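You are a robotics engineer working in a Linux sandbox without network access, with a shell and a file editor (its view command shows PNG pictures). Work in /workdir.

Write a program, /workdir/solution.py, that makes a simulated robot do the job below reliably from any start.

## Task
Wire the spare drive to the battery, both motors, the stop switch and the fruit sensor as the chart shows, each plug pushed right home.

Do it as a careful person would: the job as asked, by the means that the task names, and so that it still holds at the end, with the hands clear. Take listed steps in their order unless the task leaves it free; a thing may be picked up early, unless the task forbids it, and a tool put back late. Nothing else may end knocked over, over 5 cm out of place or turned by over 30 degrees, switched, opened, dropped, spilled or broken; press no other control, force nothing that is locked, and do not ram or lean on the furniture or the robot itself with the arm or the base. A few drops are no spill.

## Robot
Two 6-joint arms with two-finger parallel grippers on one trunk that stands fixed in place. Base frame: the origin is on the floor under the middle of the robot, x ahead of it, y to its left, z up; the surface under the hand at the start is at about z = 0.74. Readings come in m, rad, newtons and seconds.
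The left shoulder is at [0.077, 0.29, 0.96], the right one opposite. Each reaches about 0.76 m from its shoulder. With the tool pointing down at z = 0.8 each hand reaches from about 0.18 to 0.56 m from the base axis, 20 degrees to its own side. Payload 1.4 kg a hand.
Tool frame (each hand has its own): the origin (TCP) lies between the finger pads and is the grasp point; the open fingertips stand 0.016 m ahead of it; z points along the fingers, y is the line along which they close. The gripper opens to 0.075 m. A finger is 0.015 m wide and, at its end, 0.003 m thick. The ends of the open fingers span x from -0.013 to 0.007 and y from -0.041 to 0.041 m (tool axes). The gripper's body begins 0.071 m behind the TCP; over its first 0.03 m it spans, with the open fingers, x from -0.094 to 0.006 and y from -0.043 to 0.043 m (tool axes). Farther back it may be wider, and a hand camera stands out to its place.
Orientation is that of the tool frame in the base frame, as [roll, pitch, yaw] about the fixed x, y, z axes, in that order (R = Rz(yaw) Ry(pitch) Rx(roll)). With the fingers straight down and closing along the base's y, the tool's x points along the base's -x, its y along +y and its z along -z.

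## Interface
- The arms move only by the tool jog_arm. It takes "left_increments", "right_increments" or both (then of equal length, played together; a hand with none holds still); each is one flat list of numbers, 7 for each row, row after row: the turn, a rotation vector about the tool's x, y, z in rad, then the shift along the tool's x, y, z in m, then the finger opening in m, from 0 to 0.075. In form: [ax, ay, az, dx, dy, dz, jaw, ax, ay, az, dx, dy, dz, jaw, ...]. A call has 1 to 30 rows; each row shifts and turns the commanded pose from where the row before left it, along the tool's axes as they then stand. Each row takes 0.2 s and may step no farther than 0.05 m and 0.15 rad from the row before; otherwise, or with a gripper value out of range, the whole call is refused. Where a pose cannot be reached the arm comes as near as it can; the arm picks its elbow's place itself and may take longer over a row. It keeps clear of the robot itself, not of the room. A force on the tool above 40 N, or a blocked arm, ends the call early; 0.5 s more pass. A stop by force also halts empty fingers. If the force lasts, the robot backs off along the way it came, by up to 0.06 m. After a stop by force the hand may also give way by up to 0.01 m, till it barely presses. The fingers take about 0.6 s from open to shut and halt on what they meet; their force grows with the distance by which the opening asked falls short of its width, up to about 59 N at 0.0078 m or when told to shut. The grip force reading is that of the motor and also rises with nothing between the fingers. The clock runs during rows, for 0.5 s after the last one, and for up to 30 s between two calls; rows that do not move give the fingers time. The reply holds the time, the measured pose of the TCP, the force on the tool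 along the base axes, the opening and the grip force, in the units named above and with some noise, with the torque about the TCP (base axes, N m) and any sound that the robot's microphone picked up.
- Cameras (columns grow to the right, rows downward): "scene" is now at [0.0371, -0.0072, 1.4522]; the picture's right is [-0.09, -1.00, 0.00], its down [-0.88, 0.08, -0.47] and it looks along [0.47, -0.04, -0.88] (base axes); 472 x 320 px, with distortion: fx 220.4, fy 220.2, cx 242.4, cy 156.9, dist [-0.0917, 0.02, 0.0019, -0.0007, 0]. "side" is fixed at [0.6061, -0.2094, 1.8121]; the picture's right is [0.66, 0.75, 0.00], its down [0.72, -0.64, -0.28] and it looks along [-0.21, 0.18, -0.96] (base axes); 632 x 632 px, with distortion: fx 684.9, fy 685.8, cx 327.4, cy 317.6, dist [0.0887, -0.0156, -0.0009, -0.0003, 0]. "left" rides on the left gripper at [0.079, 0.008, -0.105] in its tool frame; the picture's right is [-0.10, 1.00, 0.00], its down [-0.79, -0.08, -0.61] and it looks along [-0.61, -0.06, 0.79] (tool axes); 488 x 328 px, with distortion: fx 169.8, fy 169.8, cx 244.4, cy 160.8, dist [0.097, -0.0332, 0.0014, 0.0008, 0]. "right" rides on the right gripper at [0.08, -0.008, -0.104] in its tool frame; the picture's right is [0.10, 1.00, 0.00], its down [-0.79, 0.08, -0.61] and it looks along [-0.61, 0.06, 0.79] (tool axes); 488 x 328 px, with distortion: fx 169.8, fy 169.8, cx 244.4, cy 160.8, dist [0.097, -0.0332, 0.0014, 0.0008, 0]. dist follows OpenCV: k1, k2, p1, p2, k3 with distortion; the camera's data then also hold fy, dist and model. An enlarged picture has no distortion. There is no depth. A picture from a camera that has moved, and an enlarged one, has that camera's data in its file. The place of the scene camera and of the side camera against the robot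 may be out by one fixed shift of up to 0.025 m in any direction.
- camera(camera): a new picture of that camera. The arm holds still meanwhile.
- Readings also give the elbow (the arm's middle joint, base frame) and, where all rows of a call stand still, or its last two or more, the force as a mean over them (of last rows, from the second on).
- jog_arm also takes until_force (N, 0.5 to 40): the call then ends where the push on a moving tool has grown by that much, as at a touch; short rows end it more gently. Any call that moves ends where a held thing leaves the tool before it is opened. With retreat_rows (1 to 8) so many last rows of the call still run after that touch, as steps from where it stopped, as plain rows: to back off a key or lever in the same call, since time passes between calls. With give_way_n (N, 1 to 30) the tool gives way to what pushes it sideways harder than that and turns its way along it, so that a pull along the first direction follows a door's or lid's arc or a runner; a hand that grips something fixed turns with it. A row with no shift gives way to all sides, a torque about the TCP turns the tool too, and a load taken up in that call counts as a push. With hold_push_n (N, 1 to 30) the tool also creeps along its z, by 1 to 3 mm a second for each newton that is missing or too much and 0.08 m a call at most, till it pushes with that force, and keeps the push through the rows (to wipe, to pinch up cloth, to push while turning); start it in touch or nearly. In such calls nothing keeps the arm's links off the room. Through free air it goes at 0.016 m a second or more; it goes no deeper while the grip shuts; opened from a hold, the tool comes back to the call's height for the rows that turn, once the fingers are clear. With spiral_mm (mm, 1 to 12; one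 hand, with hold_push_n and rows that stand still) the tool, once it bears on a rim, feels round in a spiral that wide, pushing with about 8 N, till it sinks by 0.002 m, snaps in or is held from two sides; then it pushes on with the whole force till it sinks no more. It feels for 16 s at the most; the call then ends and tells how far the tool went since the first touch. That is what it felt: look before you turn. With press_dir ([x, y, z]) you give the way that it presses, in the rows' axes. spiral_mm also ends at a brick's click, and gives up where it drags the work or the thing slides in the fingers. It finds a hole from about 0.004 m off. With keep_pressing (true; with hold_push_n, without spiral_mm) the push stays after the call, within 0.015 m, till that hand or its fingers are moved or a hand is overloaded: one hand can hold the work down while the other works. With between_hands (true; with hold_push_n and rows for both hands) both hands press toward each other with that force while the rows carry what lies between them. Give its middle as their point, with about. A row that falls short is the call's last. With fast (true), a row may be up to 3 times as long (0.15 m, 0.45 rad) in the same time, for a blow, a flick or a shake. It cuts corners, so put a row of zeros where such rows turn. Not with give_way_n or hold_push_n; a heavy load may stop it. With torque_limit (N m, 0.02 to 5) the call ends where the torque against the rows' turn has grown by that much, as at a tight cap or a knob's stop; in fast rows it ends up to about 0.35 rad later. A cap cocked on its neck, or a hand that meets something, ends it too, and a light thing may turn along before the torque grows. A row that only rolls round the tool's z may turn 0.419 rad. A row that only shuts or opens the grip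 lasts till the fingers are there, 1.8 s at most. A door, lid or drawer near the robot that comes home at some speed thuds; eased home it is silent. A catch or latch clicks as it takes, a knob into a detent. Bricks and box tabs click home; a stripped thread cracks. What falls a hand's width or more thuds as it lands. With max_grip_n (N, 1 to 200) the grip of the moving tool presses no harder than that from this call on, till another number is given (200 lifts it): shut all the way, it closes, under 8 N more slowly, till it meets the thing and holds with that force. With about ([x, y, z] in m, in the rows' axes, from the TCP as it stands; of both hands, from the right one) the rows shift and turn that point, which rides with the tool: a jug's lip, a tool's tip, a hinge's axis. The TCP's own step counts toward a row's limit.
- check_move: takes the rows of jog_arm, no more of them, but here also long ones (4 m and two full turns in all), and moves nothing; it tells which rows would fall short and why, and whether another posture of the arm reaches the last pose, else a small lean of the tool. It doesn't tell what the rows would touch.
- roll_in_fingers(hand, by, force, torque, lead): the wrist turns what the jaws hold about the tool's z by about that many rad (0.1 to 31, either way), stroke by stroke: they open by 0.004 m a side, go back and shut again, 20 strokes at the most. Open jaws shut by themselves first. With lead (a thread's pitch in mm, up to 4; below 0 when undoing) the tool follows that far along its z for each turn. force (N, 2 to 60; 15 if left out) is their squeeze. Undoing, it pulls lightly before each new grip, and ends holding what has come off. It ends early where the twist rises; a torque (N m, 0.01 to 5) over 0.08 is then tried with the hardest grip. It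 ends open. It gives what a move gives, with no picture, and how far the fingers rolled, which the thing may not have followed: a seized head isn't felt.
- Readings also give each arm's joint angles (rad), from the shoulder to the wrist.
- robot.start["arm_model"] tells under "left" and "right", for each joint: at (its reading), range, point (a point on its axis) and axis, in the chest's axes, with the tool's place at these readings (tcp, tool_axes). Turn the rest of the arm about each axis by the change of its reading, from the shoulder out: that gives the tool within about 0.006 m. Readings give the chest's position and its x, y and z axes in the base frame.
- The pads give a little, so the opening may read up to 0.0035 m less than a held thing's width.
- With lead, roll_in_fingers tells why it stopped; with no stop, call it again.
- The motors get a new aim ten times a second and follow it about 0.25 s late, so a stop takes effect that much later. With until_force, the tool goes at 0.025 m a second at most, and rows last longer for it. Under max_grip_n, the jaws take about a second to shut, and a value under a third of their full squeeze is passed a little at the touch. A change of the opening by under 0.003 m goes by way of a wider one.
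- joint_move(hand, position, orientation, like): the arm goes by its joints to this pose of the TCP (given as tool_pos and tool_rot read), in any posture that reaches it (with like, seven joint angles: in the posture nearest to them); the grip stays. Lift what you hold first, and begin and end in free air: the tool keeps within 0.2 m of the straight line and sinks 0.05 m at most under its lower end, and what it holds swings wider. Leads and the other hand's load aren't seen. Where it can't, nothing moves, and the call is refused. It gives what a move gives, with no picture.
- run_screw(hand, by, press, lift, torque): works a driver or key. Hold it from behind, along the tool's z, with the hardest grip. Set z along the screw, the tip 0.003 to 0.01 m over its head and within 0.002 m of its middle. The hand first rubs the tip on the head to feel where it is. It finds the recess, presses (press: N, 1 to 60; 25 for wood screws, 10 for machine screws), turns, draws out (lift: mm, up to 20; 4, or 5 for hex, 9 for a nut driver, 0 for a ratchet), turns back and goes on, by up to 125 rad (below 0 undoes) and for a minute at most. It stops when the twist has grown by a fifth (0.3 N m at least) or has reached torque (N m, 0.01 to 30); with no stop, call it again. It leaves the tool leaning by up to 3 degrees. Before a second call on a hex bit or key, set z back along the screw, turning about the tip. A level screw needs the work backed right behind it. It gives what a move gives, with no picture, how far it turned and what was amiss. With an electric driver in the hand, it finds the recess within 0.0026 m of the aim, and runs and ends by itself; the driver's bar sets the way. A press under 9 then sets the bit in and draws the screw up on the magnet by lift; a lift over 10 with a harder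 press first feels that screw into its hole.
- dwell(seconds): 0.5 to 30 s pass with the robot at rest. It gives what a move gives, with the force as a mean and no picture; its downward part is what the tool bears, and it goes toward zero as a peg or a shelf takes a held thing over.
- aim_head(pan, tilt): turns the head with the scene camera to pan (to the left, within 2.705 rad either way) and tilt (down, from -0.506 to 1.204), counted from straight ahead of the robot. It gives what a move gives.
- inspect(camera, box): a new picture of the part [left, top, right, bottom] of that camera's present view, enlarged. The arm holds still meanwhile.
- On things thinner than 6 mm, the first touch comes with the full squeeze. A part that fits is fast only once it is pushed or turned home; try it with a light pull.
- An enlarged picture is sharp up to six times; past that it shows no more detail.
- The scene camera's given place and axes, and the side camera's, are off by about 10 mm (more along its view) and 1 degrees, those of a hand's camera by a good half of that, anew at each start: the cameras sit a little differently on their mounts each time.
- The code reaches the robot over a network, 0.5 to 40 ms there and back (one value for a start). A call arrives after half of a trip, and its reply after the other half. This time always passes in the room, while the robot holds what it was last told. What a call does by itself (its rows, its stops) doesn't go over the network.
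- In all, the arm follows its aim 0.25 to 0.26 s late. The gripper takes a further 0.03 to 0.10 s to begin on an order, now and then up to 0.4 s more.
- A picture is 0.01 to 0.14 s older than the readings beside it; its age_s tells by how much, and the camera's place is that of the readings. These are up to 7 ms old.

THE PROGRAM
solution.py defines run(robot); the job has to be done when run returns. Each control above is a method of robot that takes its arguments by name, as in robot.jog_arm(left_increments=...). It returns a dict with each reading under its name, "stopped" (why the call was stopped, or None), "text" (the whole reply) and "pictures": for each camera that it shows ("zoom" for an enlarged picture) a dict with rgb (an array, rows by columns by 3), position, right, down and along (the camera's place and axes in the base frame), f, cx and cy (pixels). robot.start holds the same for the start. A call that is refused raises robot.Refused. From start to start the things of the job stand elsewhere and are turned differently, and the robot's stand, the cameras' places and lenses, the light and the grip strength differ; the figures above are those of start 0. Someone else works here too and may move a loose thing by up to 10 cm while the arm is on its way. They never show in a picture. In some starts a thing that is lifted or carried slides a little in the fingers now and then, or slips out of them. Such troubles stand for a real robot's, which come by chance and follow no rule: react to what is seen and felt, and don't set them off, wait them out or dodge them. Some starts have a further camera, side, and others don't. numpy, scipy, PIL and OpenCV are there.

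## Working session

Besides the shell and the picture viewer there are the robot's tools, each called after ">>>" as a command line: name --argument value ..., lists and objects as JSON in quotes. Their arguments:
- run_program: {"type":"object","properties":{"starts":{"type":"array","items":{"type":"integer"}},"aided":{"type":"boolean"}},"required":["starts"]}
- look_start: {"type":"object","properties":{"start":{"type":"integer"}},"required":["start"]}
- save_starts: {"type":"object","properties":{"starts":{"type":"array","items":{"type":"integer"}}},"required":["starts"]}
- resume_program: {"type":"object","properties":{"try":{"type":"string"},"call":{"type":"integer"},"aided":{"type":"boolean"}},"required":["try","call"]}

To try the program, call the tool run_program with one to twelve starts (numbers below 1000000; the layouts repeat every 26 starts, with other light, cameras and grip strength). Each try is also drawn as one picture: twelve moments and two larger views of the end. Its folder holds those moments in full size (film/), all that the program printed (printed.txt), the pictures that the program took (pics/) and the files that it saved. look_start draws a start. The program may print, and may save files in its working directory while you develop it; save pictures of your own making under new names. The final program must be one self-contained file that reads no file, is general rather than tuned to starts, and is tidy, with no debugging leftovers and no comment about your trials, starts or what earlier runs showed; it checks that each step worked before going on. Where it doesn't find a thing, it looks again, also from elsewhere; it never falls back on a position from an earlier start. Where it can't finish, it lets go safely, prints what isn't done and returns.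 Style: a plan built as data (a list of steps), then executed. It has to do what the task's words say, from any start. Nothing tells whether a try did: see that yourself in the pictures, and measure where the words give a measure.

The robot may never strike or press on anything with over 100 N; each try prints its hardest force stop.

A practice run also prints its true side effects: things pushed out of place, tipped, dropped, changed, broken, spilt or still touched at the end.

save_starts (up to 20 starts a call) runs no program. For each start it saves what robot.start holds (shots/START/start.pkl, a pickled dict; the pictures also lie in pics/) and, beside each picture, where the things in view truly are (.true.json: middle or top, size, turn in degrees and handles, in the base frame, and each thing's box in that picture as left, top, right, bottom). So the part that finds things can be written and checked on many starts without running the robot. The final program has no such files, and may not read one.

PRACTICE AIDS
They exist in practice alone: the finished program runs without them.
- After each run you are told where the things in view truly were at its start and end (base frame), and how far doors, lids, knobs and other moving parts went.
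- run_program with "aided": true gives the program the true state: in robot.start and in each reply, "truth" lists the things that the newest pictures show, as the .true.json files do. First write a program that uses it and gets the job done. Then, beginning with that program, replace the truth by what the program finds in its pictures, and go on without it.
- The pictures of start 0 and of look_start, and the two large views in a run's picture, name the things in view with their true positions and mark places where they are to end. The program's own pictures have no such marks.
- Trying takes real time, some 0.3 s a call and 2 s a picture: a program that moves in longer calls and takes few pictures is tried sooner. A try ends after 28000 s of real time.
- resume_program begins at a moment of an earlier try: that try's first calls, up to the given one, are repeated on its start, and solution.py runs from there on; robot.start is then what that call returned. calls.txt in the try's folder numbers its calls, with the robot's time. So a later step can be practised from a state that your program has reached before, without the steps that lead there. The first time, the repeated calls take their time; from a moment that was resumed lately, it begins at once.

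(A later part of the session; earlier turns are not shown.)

>>> run_program --starts '[8009,8010,8013,8017,8019,8021,8023,8024,8025,8027,8028,8030]' --aided false

```text
start 8009: the program ran to its end; ended at 741 s after 647 calls; force stops 0; side effects: none; picture: runs/050_start8009/film.png
truly, at the start (base frame, m): red lead middle [0.313, 0.052, 0.743]; red plug middle [0.365, 0.278, 0.748], turned 89.0 degrees; red plug middle [0.261, -0.175, 0.748], turned 48.0 degrees; blue lead middle [0.363, -0.195, 0.743]; blue plug middle [0.374, 0.038, 0.748], turned 41.0 degrees; blue plug middle [0.352, -0.427, 0.748], turned 121.0 degrees; yellow lead middle [0.28, -0.224, 0.743]; yellow plug middle [0.289, 0.008, 0.748], turned 86.0 degrees; yellow plug middle [0.271, -0.457, 0.748], turned 110.0 degrees; white lead middle [0.372, -0.277, 0.743]; white plug middle [0.38, -0.044, 0.748], turned 80.0 degrees; white plug middle [0.363, -0.51, 0.748], turned 49.0 degrees; green lead middle [0.415, 0.084, 0.743]; green plug middle [0.418, 0.316, 0.748], turned 64.0 degrees; green plug middle [0.413, -0.149, 0.748], turned 68.0 degrees; wiring chart middle [0.698, 0.003, 0.873], turned -87.0 degrees
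truly, at the end (base frame, m): red lead middle [0.356, 0.111, 0.76]; red plug middle [0.469, 0.001, 0.78], turned -77.0 degrees; red plug middle [0.47, 0.22, 0.78], turned 90.0 degrees; blue lead middle [0.35, 0.013, 0.762]; blue plug middle [0.469, 0.098, 0.78], turned -90.0 degrees; blue plug middle [0.47, -0.05, 0.78], turned -55.0 degrees; yellow lead middle [0.354, -0.197, 0.76]; yellow plug middle [0.47, -0.298, 0.78], turned 90.0 degrees; yellow plug middle [0.469, -0.1, 0.78], turned 76.0 degrees; white lead middle [0.359, -0.272, 0.762]; white plug middle [0.47, -0.395, 0.78], turned 90.0 degrees; white plug middle [0.469, -0.151, 0.78], turned -81.0 degrees; green lead middle [0.367, -0.342, 0.765]; green plug middle [0.469, -0.485, 0.781], turned 90.0 degrees; green plug middle [0.469, -0.201, 0.781], turned 12.0 degrees
Setback with the blue lead: the left arm falls short.
All ten plugs are home.

start 8010: the program ran to its end; ended at 778 s after 668 calls; force stops 0; side effects: none; picture: runs/050_start8010/film.png
truly, at the start (base frame, m): red lead middle [0.311, 0.096, 0.743]; red plug middle [0.347, 0.326, 0.748], turned 129.0 degrees; red plug middle [0.274, -0.134, 0.748], turned 45.0 degrees; blue lead middle [0.432, -0.252, 0.743]; blue plug middle [0.428, -0.019, 0.748], turned 44.0 degrees; blue plug middle [0.436, -0.484, 0.748], turned 125.0 degrees; yellow lead middle [0.3, -0.283, 0.743]; yellow plug middle [0.3, -0.05, 0.748], turned 110.0 degrees; yellow plug middle [0.301, -0.515, 0.748], turned 147.0 degrees; white lead middle [0.367, -0.308, 0.743]; white plug middle [0.37, -0.075, 0.748], turned 81.0 degrees; white plug middle [0.363, -0.541, 0.748], turned 50.0 degrees; green lead middle [0.426, 0.071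, 0.743]; green plug middle [0.449, 0.303, 0.748], turned 59.0 degrees; green plug middle [0.403, -0.16, 0.748], turned 63.0 degrees
truly, at the end (base frame, m): red lead middle [0.36, 0.101, 0.761]; red plug middle [0.469, -0.001, 0.78], turned -93.0 degrees; red plug middle [0.469, 0.22, 0.78], turned 90.0 degrees; blue lead middle [0.352, 0.009, 0.762]; blue plug middle [0.469, 0.099, 0.78], turned -93.0 degrees; blue plug middle [0.469, -0.051, 0.78], turned -79.0 degrees; yellow lead middle [0.355, -0.188, 0.763]; yellow plug middle [0.469, -0.298, 0.78], turned 91.0 degrees; yellow plug middle [0.47, -0.1, 0.78], turned 94.0 degrees; white lead middle [0.359, -0.272, 0.763]; white plug middle [0.469, -0.394, 0.78], turned 87.0 degrees; white plug middle [0.47, -0.15, 0.78], turned 128.0 degrees; green lead middle [0.368, -0.34, 0.767]; green plug middle [0.47, -0.485, 0.78], turned 90.0 degrees; green plug middle [0.469, -0.2, 0.781], turned 27.0 degrees
Setback with the blue lead: the left arm falls short.
Setback with the blue lead: the left arm falls short.
Setback with the white lead: the right arm falls short.
All ten plugs are home.

start 8013: the program ran to its end; ended at 704 s after 585 calls; force stops 0; side effects: none; picture: runs/050_start8013/film.png
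truly, at the start (base frame, m): red lead middle [0.348, 0.158, 0.743]; red plug middle [0.363, 0.39, 0.748], turned 134.0 degrees; red plug middle [0.332, -0.074, 0.748], turned 50.0 degrees; blue lead middle [0.496, -0.166, 0.743]; blue plug middle [0.485, 0.066, 0.748], turned 46.0 degrees; blue plug middle [0.507, -0.399, 0.748], turned 127.0 degrees; yellow lead middle [0.354, -0.166, 0.743]; yellow plug middle [0.369, 0.067, 0.748], turned 106.0 degrees; yellow plug middle [0.34, -0.398, 0.748], turned 144.0 degrees; white lead middle [0.429, -0.198, 0.743]; white plug middle [0.428, 0.035, 0.748], turned 82.0 degrees; white plug middle [0.428, -0.43, 0.748], turned 51.0 degrees; green lead middle [0.515, 0.208, 0.743]; green plug middle [0.534, 0.438, 0.748], turned 49.0 degrees; green plug middle [0.509, -0.025, 0.748], turned 62.0 degrees
truly, at the end (base frame, m): red lead middle [0.406, 0.214, 0.763]; red plug middle [0.519, 0.101, 0.78], turned -94.0 degrees; red plug middle [0.52, 0.32, 0.78], turned 90.0 degrees; blue lead middle [0.4, 0.111, 0.76]; blue plug middle [0.519, 0.051, 0.78], turned -54.0 degrees; blue plug middle [0.519, 0.197, 0.78], turned 92.0 degrees; yellow lead middle [0.405, -0.1, 0.759]; yellow plug middle [0.519, -0.199, 0.78], turned 92.0 degrees; yellow plug middle [0.52, 0.0, 0.78], turned 94.0 degrees; white lead middle [0.409, -0.172, 0.762]; white plug middle [0.519, -0.295, 0.781], turned 90.0 degrees; white plug middle [0.519, -0.051, 0.78], turned -96.0 degrees; green lead middle [0.417, -0.242, 0.764]; green plug middle [0.519, -0.101, 0.78], turned 171.0 degrees; green plug middle [0.519, -0.384, 0.78], turned -93.0 degrees
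All ten plugs are home.

start 8017: the program ran to its end; ended at 766 s after 634 calls; force stops 0; side effects: none; picture: runs/050_start8017/film.png
truly, at the start (base frame, m): red lead middle [0.282, 0.217, 0.743]; red plug middle [0.286, 0.45, 0.748], turned 88.0 degrees; red plug middle [0.281, -0.016, 0.748], turned 81.0 degrees; blue lead middle [0.423, -0.021, 0.745]; blue plug middle [0.416, 0.209, 0.748], turned -116.0 degrees; blue plug middle [0.422, -0.252, 0.748], turned -91.0 degrees; yellow lead middle [0.283, -0.121, 0.743]; yellow plug middle [0.262, 0.111, 0.748], turned 109.0 degrees; yellow plug middle [0.304, -0.352, 0.748], turned 127.0 degrees; white lead middle [0.385, -0.121, 0.743]; white plug middle [0.42, 0.106, 0.748], turned 132.0 degrees; white plug middle [0.404, -0.351, 0.748], turned 110.0 degrees; green lead middle [0.363, 0.132, 0.743]; green plug middle [0.384, 0.364, 0.748], turned -73.0 degrees; green plug middle [0.346, -0.1, 0.748], turned -60.0 degrees
truly, at the end (base frame, m): red lead middle [0.356, 0.258, 0.762]; red plug middle [0.469, 0.151, 0.78], turned -106.0 degrees; red plug middle [0.469, 0.37, 0.781], turned 90.0 degrees; blue lead middle [0.351, 0.177, 0.764]; blue plug middle [0.469, 0.248, 0.781], turned 89.0 degrees; blue plug middle [0.469, 0.101, 0.78], turned -99.0 degrees; yellow lead middle [0.354, -0.052, 0.759]; yellow plug middle [0.469, 0.049, 0.78], turned 74.0 degrees; yellow plug middle [0.469, -0.149, 0.78], turned -88.0 degrees; white lead middle [0.359, -0.125, 0.762]; white plug middle [0.47, -0.245, 0.78], turned 90.0 degrees; white plug middle [0.469, -0.001, 0.78], turned -99.0 degrees; green lead middle [0.367, -0.192, 0.767]; green plug middle [0.469, -0.335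, 0.781], turned 177.0 degrees; green plug middle [0.469, -0.051, 0.78], turned -86.0 degrees
All ten plugs are home.

start 8019: the program ran to its end; ended at 666 s after 564 calls; force stops 0; side effects: none; picture: runs/050_start8019/film.png
truly, at the start (base frame, m): red lead middle [0.33, 0.112, 0.743]; red plug middle [0.345, 0.344, 0.748], turned 134.0 degrees; red plug middle [0.314, -0.121, 0.748], turned 50.0 degrees; blue lead middle [0.472, -0.172, 0.743]; blue plug middle [0.474, 0.06, 0.748], turned 43.0 degrees; blue plug middle [0.472, -0.405, 0.748], turned 124.0 degrees; yellow lead middle [0.347, -0.12, 0.743]; yellow plug middle [0.35, 0.113, 0.748], turned 109.0 degrees; yellow plug middle [0.344, -0.353, 0.748], turned 147.0 degrees; white lead middle [0.42, -0.098, 0.743]; white plug middle [0.412, 0.135, 0.748], turned -85.0 degrees; white plug middle [0.417, -0.33, 0.748], turned 97.0 degrees; green lead middle [0.427, 0.109, 0.743]; green plug middle [0.456, 0.34, 0.748], turned 81.0 degrees; green plug middle [0.401, -0.122, 0.748], turned 96.0 degrees
truly, at the end (base frame, m): red lead middle [0.406, 0.212, 0.761]; red plug middle [0.519, 0.101, 0.78], turned 82.0 degrees; red plug middle [0.519, 0.32, 0.78], turned 90.0 degrees; blue lead middle [0.402, 0.13, 0.759]; blue plug middle [0.519, 0.051, 0.78], turned -79.0 degrees; blue plug middle [0.519, 0.198, 0.78], turned 89.0 degrees; yellow lead middle [0.404, -0.097, 0.76]; yellow plug middle [0.519, -0.199, 0.78], turned 93.0 degrees; yellow plug middle [0.519, -0.001, 0.78], turned -100.0 degrees; white lead middle [0.409, -0.176, 0.763]; white plug middle [0.519, -0.295, 0.781], turned 90.0 degrees; white plug middle [0.519, -0.051, 0.78], turned -92.0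 degrees; green lead middle [0.417, -0.244, 0.765]; green plug middle [0.519, -0.385, 0.781], turned 90.0 degrees; green plug middle [0.519, -0.101, 0.78], turned -97.0 degrees
All ten plugs are home.

start 8021: the program ran to its end; ended at 709 s after 617 calls; force stops 1, the hardest at 40 N; side effects: none; picture: runs/050_start8021/film.png
truly, at the start (base frame, m): red lead middle [0.339, 0.211, 0.743]; red plug middle [0.331, 0.443, 0.748], turned 139.0 degrees; red plug middle [0.346, -0.022, 0.748], turned 55.0 degrees; blue lead middle [0.425, -0.201, 0.743]; blue plug middle [0.435, 0.032, 0.748], turned 63.0 degrees; blue plug middle [0.427, -0.434, 0.748], turned 99.0 degrees; yellow lead middle [0.355, -0.273, 0.743]; yellow plug middle [0.309, -0.045, 0.748], turned 108.0 degrees; yellow plug middle [0.4, -0.501, 0.748], turned 133.0 degrees; white lead middle [0.403, -0.111, 0.743]; white plug middle [0.421, 0.12, 0.748], turned 93.0 degrees; white plug middle [0.389, -0.344, 0.748], turned 68.0 degrees; green lead middle [0.4, 0.158, 0.743]; green plug middle [0.409, 0.391, 0.748], turned 75.0 degrees; green plug middle [0.374, -0.073, 0.748], turned 65.0 degrees
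truly, at the end (base frame, m): red lead middle [0.358, 0.212, 0.759]; red plug middle [0.469, 0.32, 0.78], turned -178.0 degrees; red plug middle [0.469, 0.101, 0.78], turned 78.0 degrees; blue lead middle [0.361, 0.09, 0.76]; blue plug middle [0.469, 0.049, 0.78], turned 51.0 degrees; blue plug middle [0.47, 0.197, 0.78], turned 92.0 degrees; yellow lead middle [0.354, -0.1, 0.76]; yellow plug middle [0.469, -0.001, 0.78], turned 105.0 degrees; yellow plug middle [0.469, -0.199, 0.78], turned -60.0 degrees; white lead middle [0.359, -0.173, 0.762]; white plug middle [0.469, -0.295, 0.78], turned 90.0 degrees; white plug middle [0.469, -0.051, 0.78], turned -82.0 degrees; green lead middle [0.367, -0.242, 0.766]; green plug middle [0.469, -0.385, 0.781], turned 90.0 degrees; green plug middle [0.469, -0.101, 0.781], turned -67.0 degrees
Setback with the blue lead: stopped in row 3 (left hand): the force on the tool passed its limit at 40 N (the readings are from after the stop); the commanded pose is now the measured one.
Setback with the green lead: the fingers did not shut on the green plug alone.
All ten plugs are home.

start 8023: the program ran to its end; ended at 778 s after 645 calls; force stops 1, the hardest at 40 N; side effects: none; picture: runs/050_start8023/film.png
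truly, at the start (base frame, m): red lead middle [0.406, 0.201, 0.743]; red plug middle [0.402, 0.431, 0.748], turned -91.0 degrees; red plug middle [0.399, -0.03, 0.748], turned -100.0 degrees; blue lead middle [0.417, 0.051, 0.745]; blue plug middle [0.354, 0.273, 0.748], turned 5.0 degrees; blue plug middle [0.469, -0.176, 0.748], turned -110.0 degrees; yellow lead middle [0.384, -0.161, 0.743]; yellow plug middle [0.372, 0.071, 0.748], turned 113.0 degrees; yellow plug middle [0.396, -0.393, 0.748], turned 150.0 degrees; white lead middle [0.459, -0.059, 0.743]; white plug middle [0.49, 0.171, 0.748], turned 55.0 degrees; white plug middle [0.426, -0.29, 0.748], turned 54.0 degrees; green lead middle [0.506, 0.292, 0.743]; green plug middle [0.504, 0.525, 0.748], turned -1.0 degrees; green plug middle [0.505, 0.06, 0.748], turned -14.0 degrees
truly, at the end (base frame, m): red lead middle [0.406, 0.309, 0.761]; red plug middle [0.52, 0.2, 0.78], turned 71.0 degrees; red plug middle [0.519, 0.42, 0.78], turned 91.0 degrees; blue lead middle [0.4, 0.218, 0.761]; blue plug middle [0.519, 0.298, 0.78], turned -90.0 degrees; blue plug middle [0.519, 0.15, 0.78], turned 107.0 degrees; yellow lead middle [0.405, 0.006, 0.76]; yellow plug middle [0.519, 0.1, 0.78], turned -96.0 degrees; yellow plug middle [0.519, -0.099, 0.78], turned -88.0 degrees; white lead middle [0.41, -0.073, 0.763]; white plug middle [0.519, -0.196, 0.781], turned 92.0 degrees; white plug middle [0.52, 0.05, 0.78], turned 71.0 degrees; green lead middle [0.417, -0.143, 0.765]; green plug middle [0.519, -0.285, 0.781], turned 90.0 degrees; green plug middle [0.519, -0.001, 0.78], turned -93.0 degrees
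Setback with the green lead: stopped in row 1 (right hand): the force on the tool passed its limit at 40 N (the readings are from after the stop); the commanded pose is now the measured one.
All ten plugs are home.

start 8024: the program ran to its end; ended at 712 s after 603 calls; force stops 0; side effects: none; picture: runs/050_start8024/film.png
truly, at the start (base frame, m): red lead middle [0.399, 0.098, 0.743]; red plug middle [0.414, 0.33, 0.748], turned 134.0 degrees; red plug middle [0.383, -0.135, 0.748], turned 50.0 degrees; blue lead middle [0.48, -0.203, 0.743]; blue plug middle [0.478, 0.029, 0.748], turned 44.0 degrees; blue plug middle [0.484, -0.436, 0.748], turned 125.0 degrees; yellow lead middle [0.322, -0.252, 0.743]; yellow plug middle [0.331, -0.02, 0.748], turned 107.0 degrees; yellow plug middle [0.313, -0.485, 0.748], turned 145.0 degrees; white lead middle [0.394, -0.266, 0.743]; white plug middle [0.414, -0.034, 0.748], turned 77.0 degrees; white plug middle [0.373, -0.498, 0.748], turned 46.0 degrees; green lead middle [0.444, 0.164, 0.743]; green plug middle [0.43, 0.396, 0.748], turned 68.0 degrees; green plug middle [0.458, -0.069, 0.748], turned 72.0 degrees
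truly, at the end (base frame, m): red lead middle [0.408, 0.157, 0.758]; red plug middle [0.519, 0.27, 0.78], turned -90.0 degrees; red plug middle [0.52, 0.05, 0.78], turned -69.0 degrees; blue lead middle [0.401, 0.064, 0.762]; blue plug middle [0.519, 0.149, 0.78], turned -104.0 degrees; blue plug middle [0.52, 0.0, 0.78], turned 90.0 degrees; yellow lead middle [0.404, -0.149, 0.76]; yellow plug middle [0.519, -0.051, 0.78], turned 98.0 degrees; yellow plug middle [0.519, -0.248, 0.78], turned -90.0 degrees; white lead middle [0.409, -0.226, 0.763]; white plug middle [0.519, -0.345, 0.781], turned 91.0 degrees; white plug middle [0.519, -0.101, 0.78], turned -84.0 degrees; green lead middle [0.416, -0.292, 0.765]; green plug middle [0.519, -0.434, 0.78], turned 86.0 degrees; green plug middle [0.519, -0.151, 0.78], turned 11.0 degrees
All ten plugs are home.

start 8025: the program ran to its end; ended at 779 s after 650 calls; force stops 0; side effects: none; picture: runs/050_start8025/film.png
truly, at the start (base frame, m): red lead middle [0.352, 0.196, 0.744]; red plug middle [0.312, 0.424, 0.748], turned -166.0 degrees; red plug middle [0.413, -0.029, 0.748], turned -54.0 degrees; blue lead middle [0.499, -0.137, 0.743]; blue plug middle [0.491, 0.095, 0.748], turned 45.0 degrees; blue plug middle [0.508, -0.37, 0.748], turned 126.0 degrees; yellow lead middle [0.467, -0.032, 0.743]; yellow plug middle [0.47, 0.201, 0.748], turned 109.0 degrees; yellow plug middle [0.463, -0.265, 0.748], turned 146.0 degrees; white lead middle [0.378, -0.028, 0.743]; white plug middle [0.382, 0.205, 0.748], turned 71.0 degrees; white plug middle [0.386, -0.261, 0.748], turned 93.0 degrees; green lead middle [0.368, 0.226, 0.744]; green plug middle [0.418, 0.452, 0.748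], turned -148.0 degrees; green plug middle [0.324, -0.001, 0.748], turned 59.0 degrees
truly, at the end (base frame, m): red lead middle [0.406, 0.308, 0.76]; red plug middle [0.519, 0.2, 0.78], turned 137.0 degrees; red plug middle [0.519, 0.419, 0.78], turned 93.0 degrees; blue lead middle [0.417, 0.18, 0.761]; blue plug middle [0.519, 0.149, 0.78], turned -81.0 degrees; blue plug middle [0.519, 0.297, 0.78], turned 92.0 degrees; yellow lead middle [0.422, 0.022, 0.764]; yellow plug middle [0.519, 0.1, 0.78], turned 90.0 degrees; yellow plug middle [0.519, -0.098, 0.78], turned -106.0 degrees; white lead middle [0.409, -0.076, 0.763]; white plug middle [0.519, -0.196, 0.78], turned 93.0 degrees; white plug middle [0.519, 0.049, 0.78], turned -76.0 degrees; green lead middle [0.416, -0.143, 0.766]; green plug middle [0.52, -0.285, 0.781], turned 90.0 degrees; green plug middle [0.519, -0.001, 0.78], turned -92.0 degrees
All ten plugs are home.

start 8027: the program ran to its end; ended at 833 s after 685 calls; force stops 0; side effects: none; picture: runs/050_start8027/film.png
truly, at the start (base frame, m): red lead middle [0.305, 0.024, 0.743]; red plug middle [0.326, 0.255, 0.748], turned 86.0 degrees; red plug middle [0.278, -0.208, 0.748], turned -98.0 degrees; blue lead middle [0.431, -0.298, 0.743]; blue plug middle [0.439, -0.065, 0.748], turned 41.0 degrees; blue plug middle [0.424, -0.531, 0.748], turned 122.0 degrees; yellow lead middle [0.296, -0.313, 0.744]; yellow plug middle [0.318, -0.084, 0.748], turned -104.0 degrees; yellow plug middle [0.295, -0.544, 0.748], turned -110.0 degrees; white lead middle [0.313, -0.275, 0.743]; white plug middle [0.269, -0.047, 0.748], turned 92.0 degrees; white plug middle [0.351, -0.505, 0.748], turned 91.0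 degrees; green lead middle [0.405, 0.066, 0.743]; green plug middle [0.402, 0.299, 0.748], turned 65.0 degrees; green plug middle [0.408, -0.167, 0.748], turned 69.0 degrees
truly, at the end (base frame, m): red lead middle [0.36, 0.102, 0.76]; red plug middle [0.469, -0.001, 0.78], turned -76.0 degrees; red plug middle [0.469, 0.22, 0.78], turned 89.0 degrees; blue lead middle [0.359, -0.001, 0.758]; blue plug middle [0.469, -0.051, 0.78], turned -75.0 degrees; blue plug middle [0.469, 0.098, 0.78], turned 90.0 degrees; yellow lead middle [0.361, -0.212, 0.76]; yellow plug middle [0.469, -0.298, 0.781], turned -173.0 degrees; yellow plug middle [0.469, -0.101, 0.78], turned -82.0 degrees; white lead middle [0.361, -0.272, 0.759]; white plug middle [0.469, -0.151, 0.78], turned 126.0 degrees; white plug middle [0.469, -0.395, 0.78], turned -90.0 degrees; green lead middle [0.367, -0.342, 0.762]; green plug middle [0.469, -0.484, 0.78], turned 86.0 degrees; green plug middle [0.469, -0.201, 0.781], turned -17.0 degrees
Setback with the yellow lead: the fingers did not shut on the yellow plug alone.
Setback with the yellow lead: the fingers did not shut on the yellow plug alone.
All ten plugs are home.

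start 8028: the program ran to its end; ended at 700 s after 590 calls; force stops 0; side effects: none; picture: runs/050_start8028/film.png
truly, at the start (base frame, m): red lead middle [0.303, 0.093, 0.743]; red plug middle [0.272, 0.323, 0.748], turned -122.0 degrees; red plug middle [0.343, -0.137, 0.748], turned 141.0 degrees; blue lead middle [0.443, -0.232, 0.743]; blue plug middle [0.438, 0.001, 0.748], turned 44.0 degrees; blue plug middle [0.449, -0.464, 0.748], turned 125.0 degrees; yellow lead middle [0.339, -0.148, 0.743]; yellow plug middle [0.381, 0.08, 0.748], turned 96.0 degrees; yellow plug middle [0.323, -0.38, 0.748], turned 137.0 degrees; white lead middle [0.36, -0.255, 0.743]; white plug middle [0.37, -0.023, 0.748], turned 72.0 degrees; white plug middle [0.348, -0.488, 0.748], turned 55.0 degrees; green lead middle [0.344, 0.134, 0.744]; green plug middle [0.409, 0.357, 0.748], turned 131.0 degrees; green plug middle [0.285, -0.09, 0.748], turned -66.0 degrees
truly, at the end (base frame, m): red lead middle [0.36, 0.15, 0.761]; red plug middle [0.469, 0.049, 0.78], turned -81.0 degrees; red plug middle [0.469, 0.27, 0.78], turned 90.0 degrees; blue lead middle [0.351, 0.067, 0.76]; blue plug middle [0.469, 0.0, 0.78], turned -89.0 degrees; blue plug middle [0.469, 0.149, 0.78], turned 88.0 degrees; yellow lead middle [0.354, -0.152, 0.759]; yellow plug middle [0.47, -0.248, 0.78], turned 90.0 degrees; yellow plug middle [0.469, -0.051, 0.78], turned -82.0 degrees; white lead middle [0.359, -0.224, 0.763]; white plug middle [0.469, -0.345, 0.781], turned 90.0 degrees; white plug middle [0.469, -0.101, 0.78], turned -63.0 degrees; green lead middle [0.366, -0.293, 0.765]; green plug middle [0.469, -0.434, 0.781], turned 87.0 degrees; green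 plug middle [0.469, -0.151, 0.78], turned -60.0 degrees
All ten plugs are home.

start 8030: the program ran to its end; ended at 673 s after 601 calls; force stops 0; side effects: none; picture: runs/050_start8030/film.png
truly, at the start (base frame, m): red lead middle [0.396, 0.174, 0.743]; red plug middle [0.39, 0.406, 0.748], turned 133.0 degrees; red plug middle [0.401, -0.059, 0.748], turned 98.0 degrees; blue lead middle [0.491, -0.155, 0.743]; blue plug middle [0.474, 0.077, 0.748], turned 47.0 degrees; blue plug middle [0.509, -0.388, 0.748], turned 128.0 degrees; yellow lead middle [0.359, -0.155, 0.743]; yellow plug middle [0.368, 0.076, 0.748], turned -113.0 degrees; yellow plug middle [0.349, -0.388, 0.748], turned -103.0 degrees; white lead middle [0.393, -0.095, 0.749]; white plug middle [0.304, 0.115, 0.748], turned -8.0 degrees; white plug middle [0.399, -0.317, 0.748], turned 107.0 degrees; green lead middle [0.463, 0.179, 0.743]; green plug middle [0.46, 0.412, 0.748], turned 65.0 degrees; green plug middle [0.466, -0.053, 0.748], turned 69.0 degrees
truly, at the end (base frame, m): red lead middle [0.406, 0.21, 0.761]; red plug middle [0.519, 0.101, 0.78], turned -79.0 degrees; red plug middle [0.519, 0.32, 0.781], turned 90.0 degrees; blue lead middle [0.401, 0.12, 0.76]; blue plug middle [0.519, 0.051, 0.78], turned 37.0 degrees; blue plug middle [0.519, 0.199, 0.78], turned 88.0 degrees; yellow lead middle [0.404, -0.101, 0.758]; yellow plug middle [0.519, -0.198, 0.78], turned -163.0 degrees; yellow plug middle [0.519, -0.001, 0.78], turned -97.0 degrees; white lead middle [0.409, -0.176, 0.762]; white plug middle [0.52, -0.295, 0.78], turned 90.0 degrees; white plug middle [0.519, -0.051, 0.78], turned -92.0 degrees; green lead middle [0.416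, -0.243, 0.765]; green plug middle [0.519, -0.384, 0.78], turned 88.0 degrees; green plug middle [0.519, -0.101, 0.78], turned 47.0 degrees
All ten plugs are home.
```

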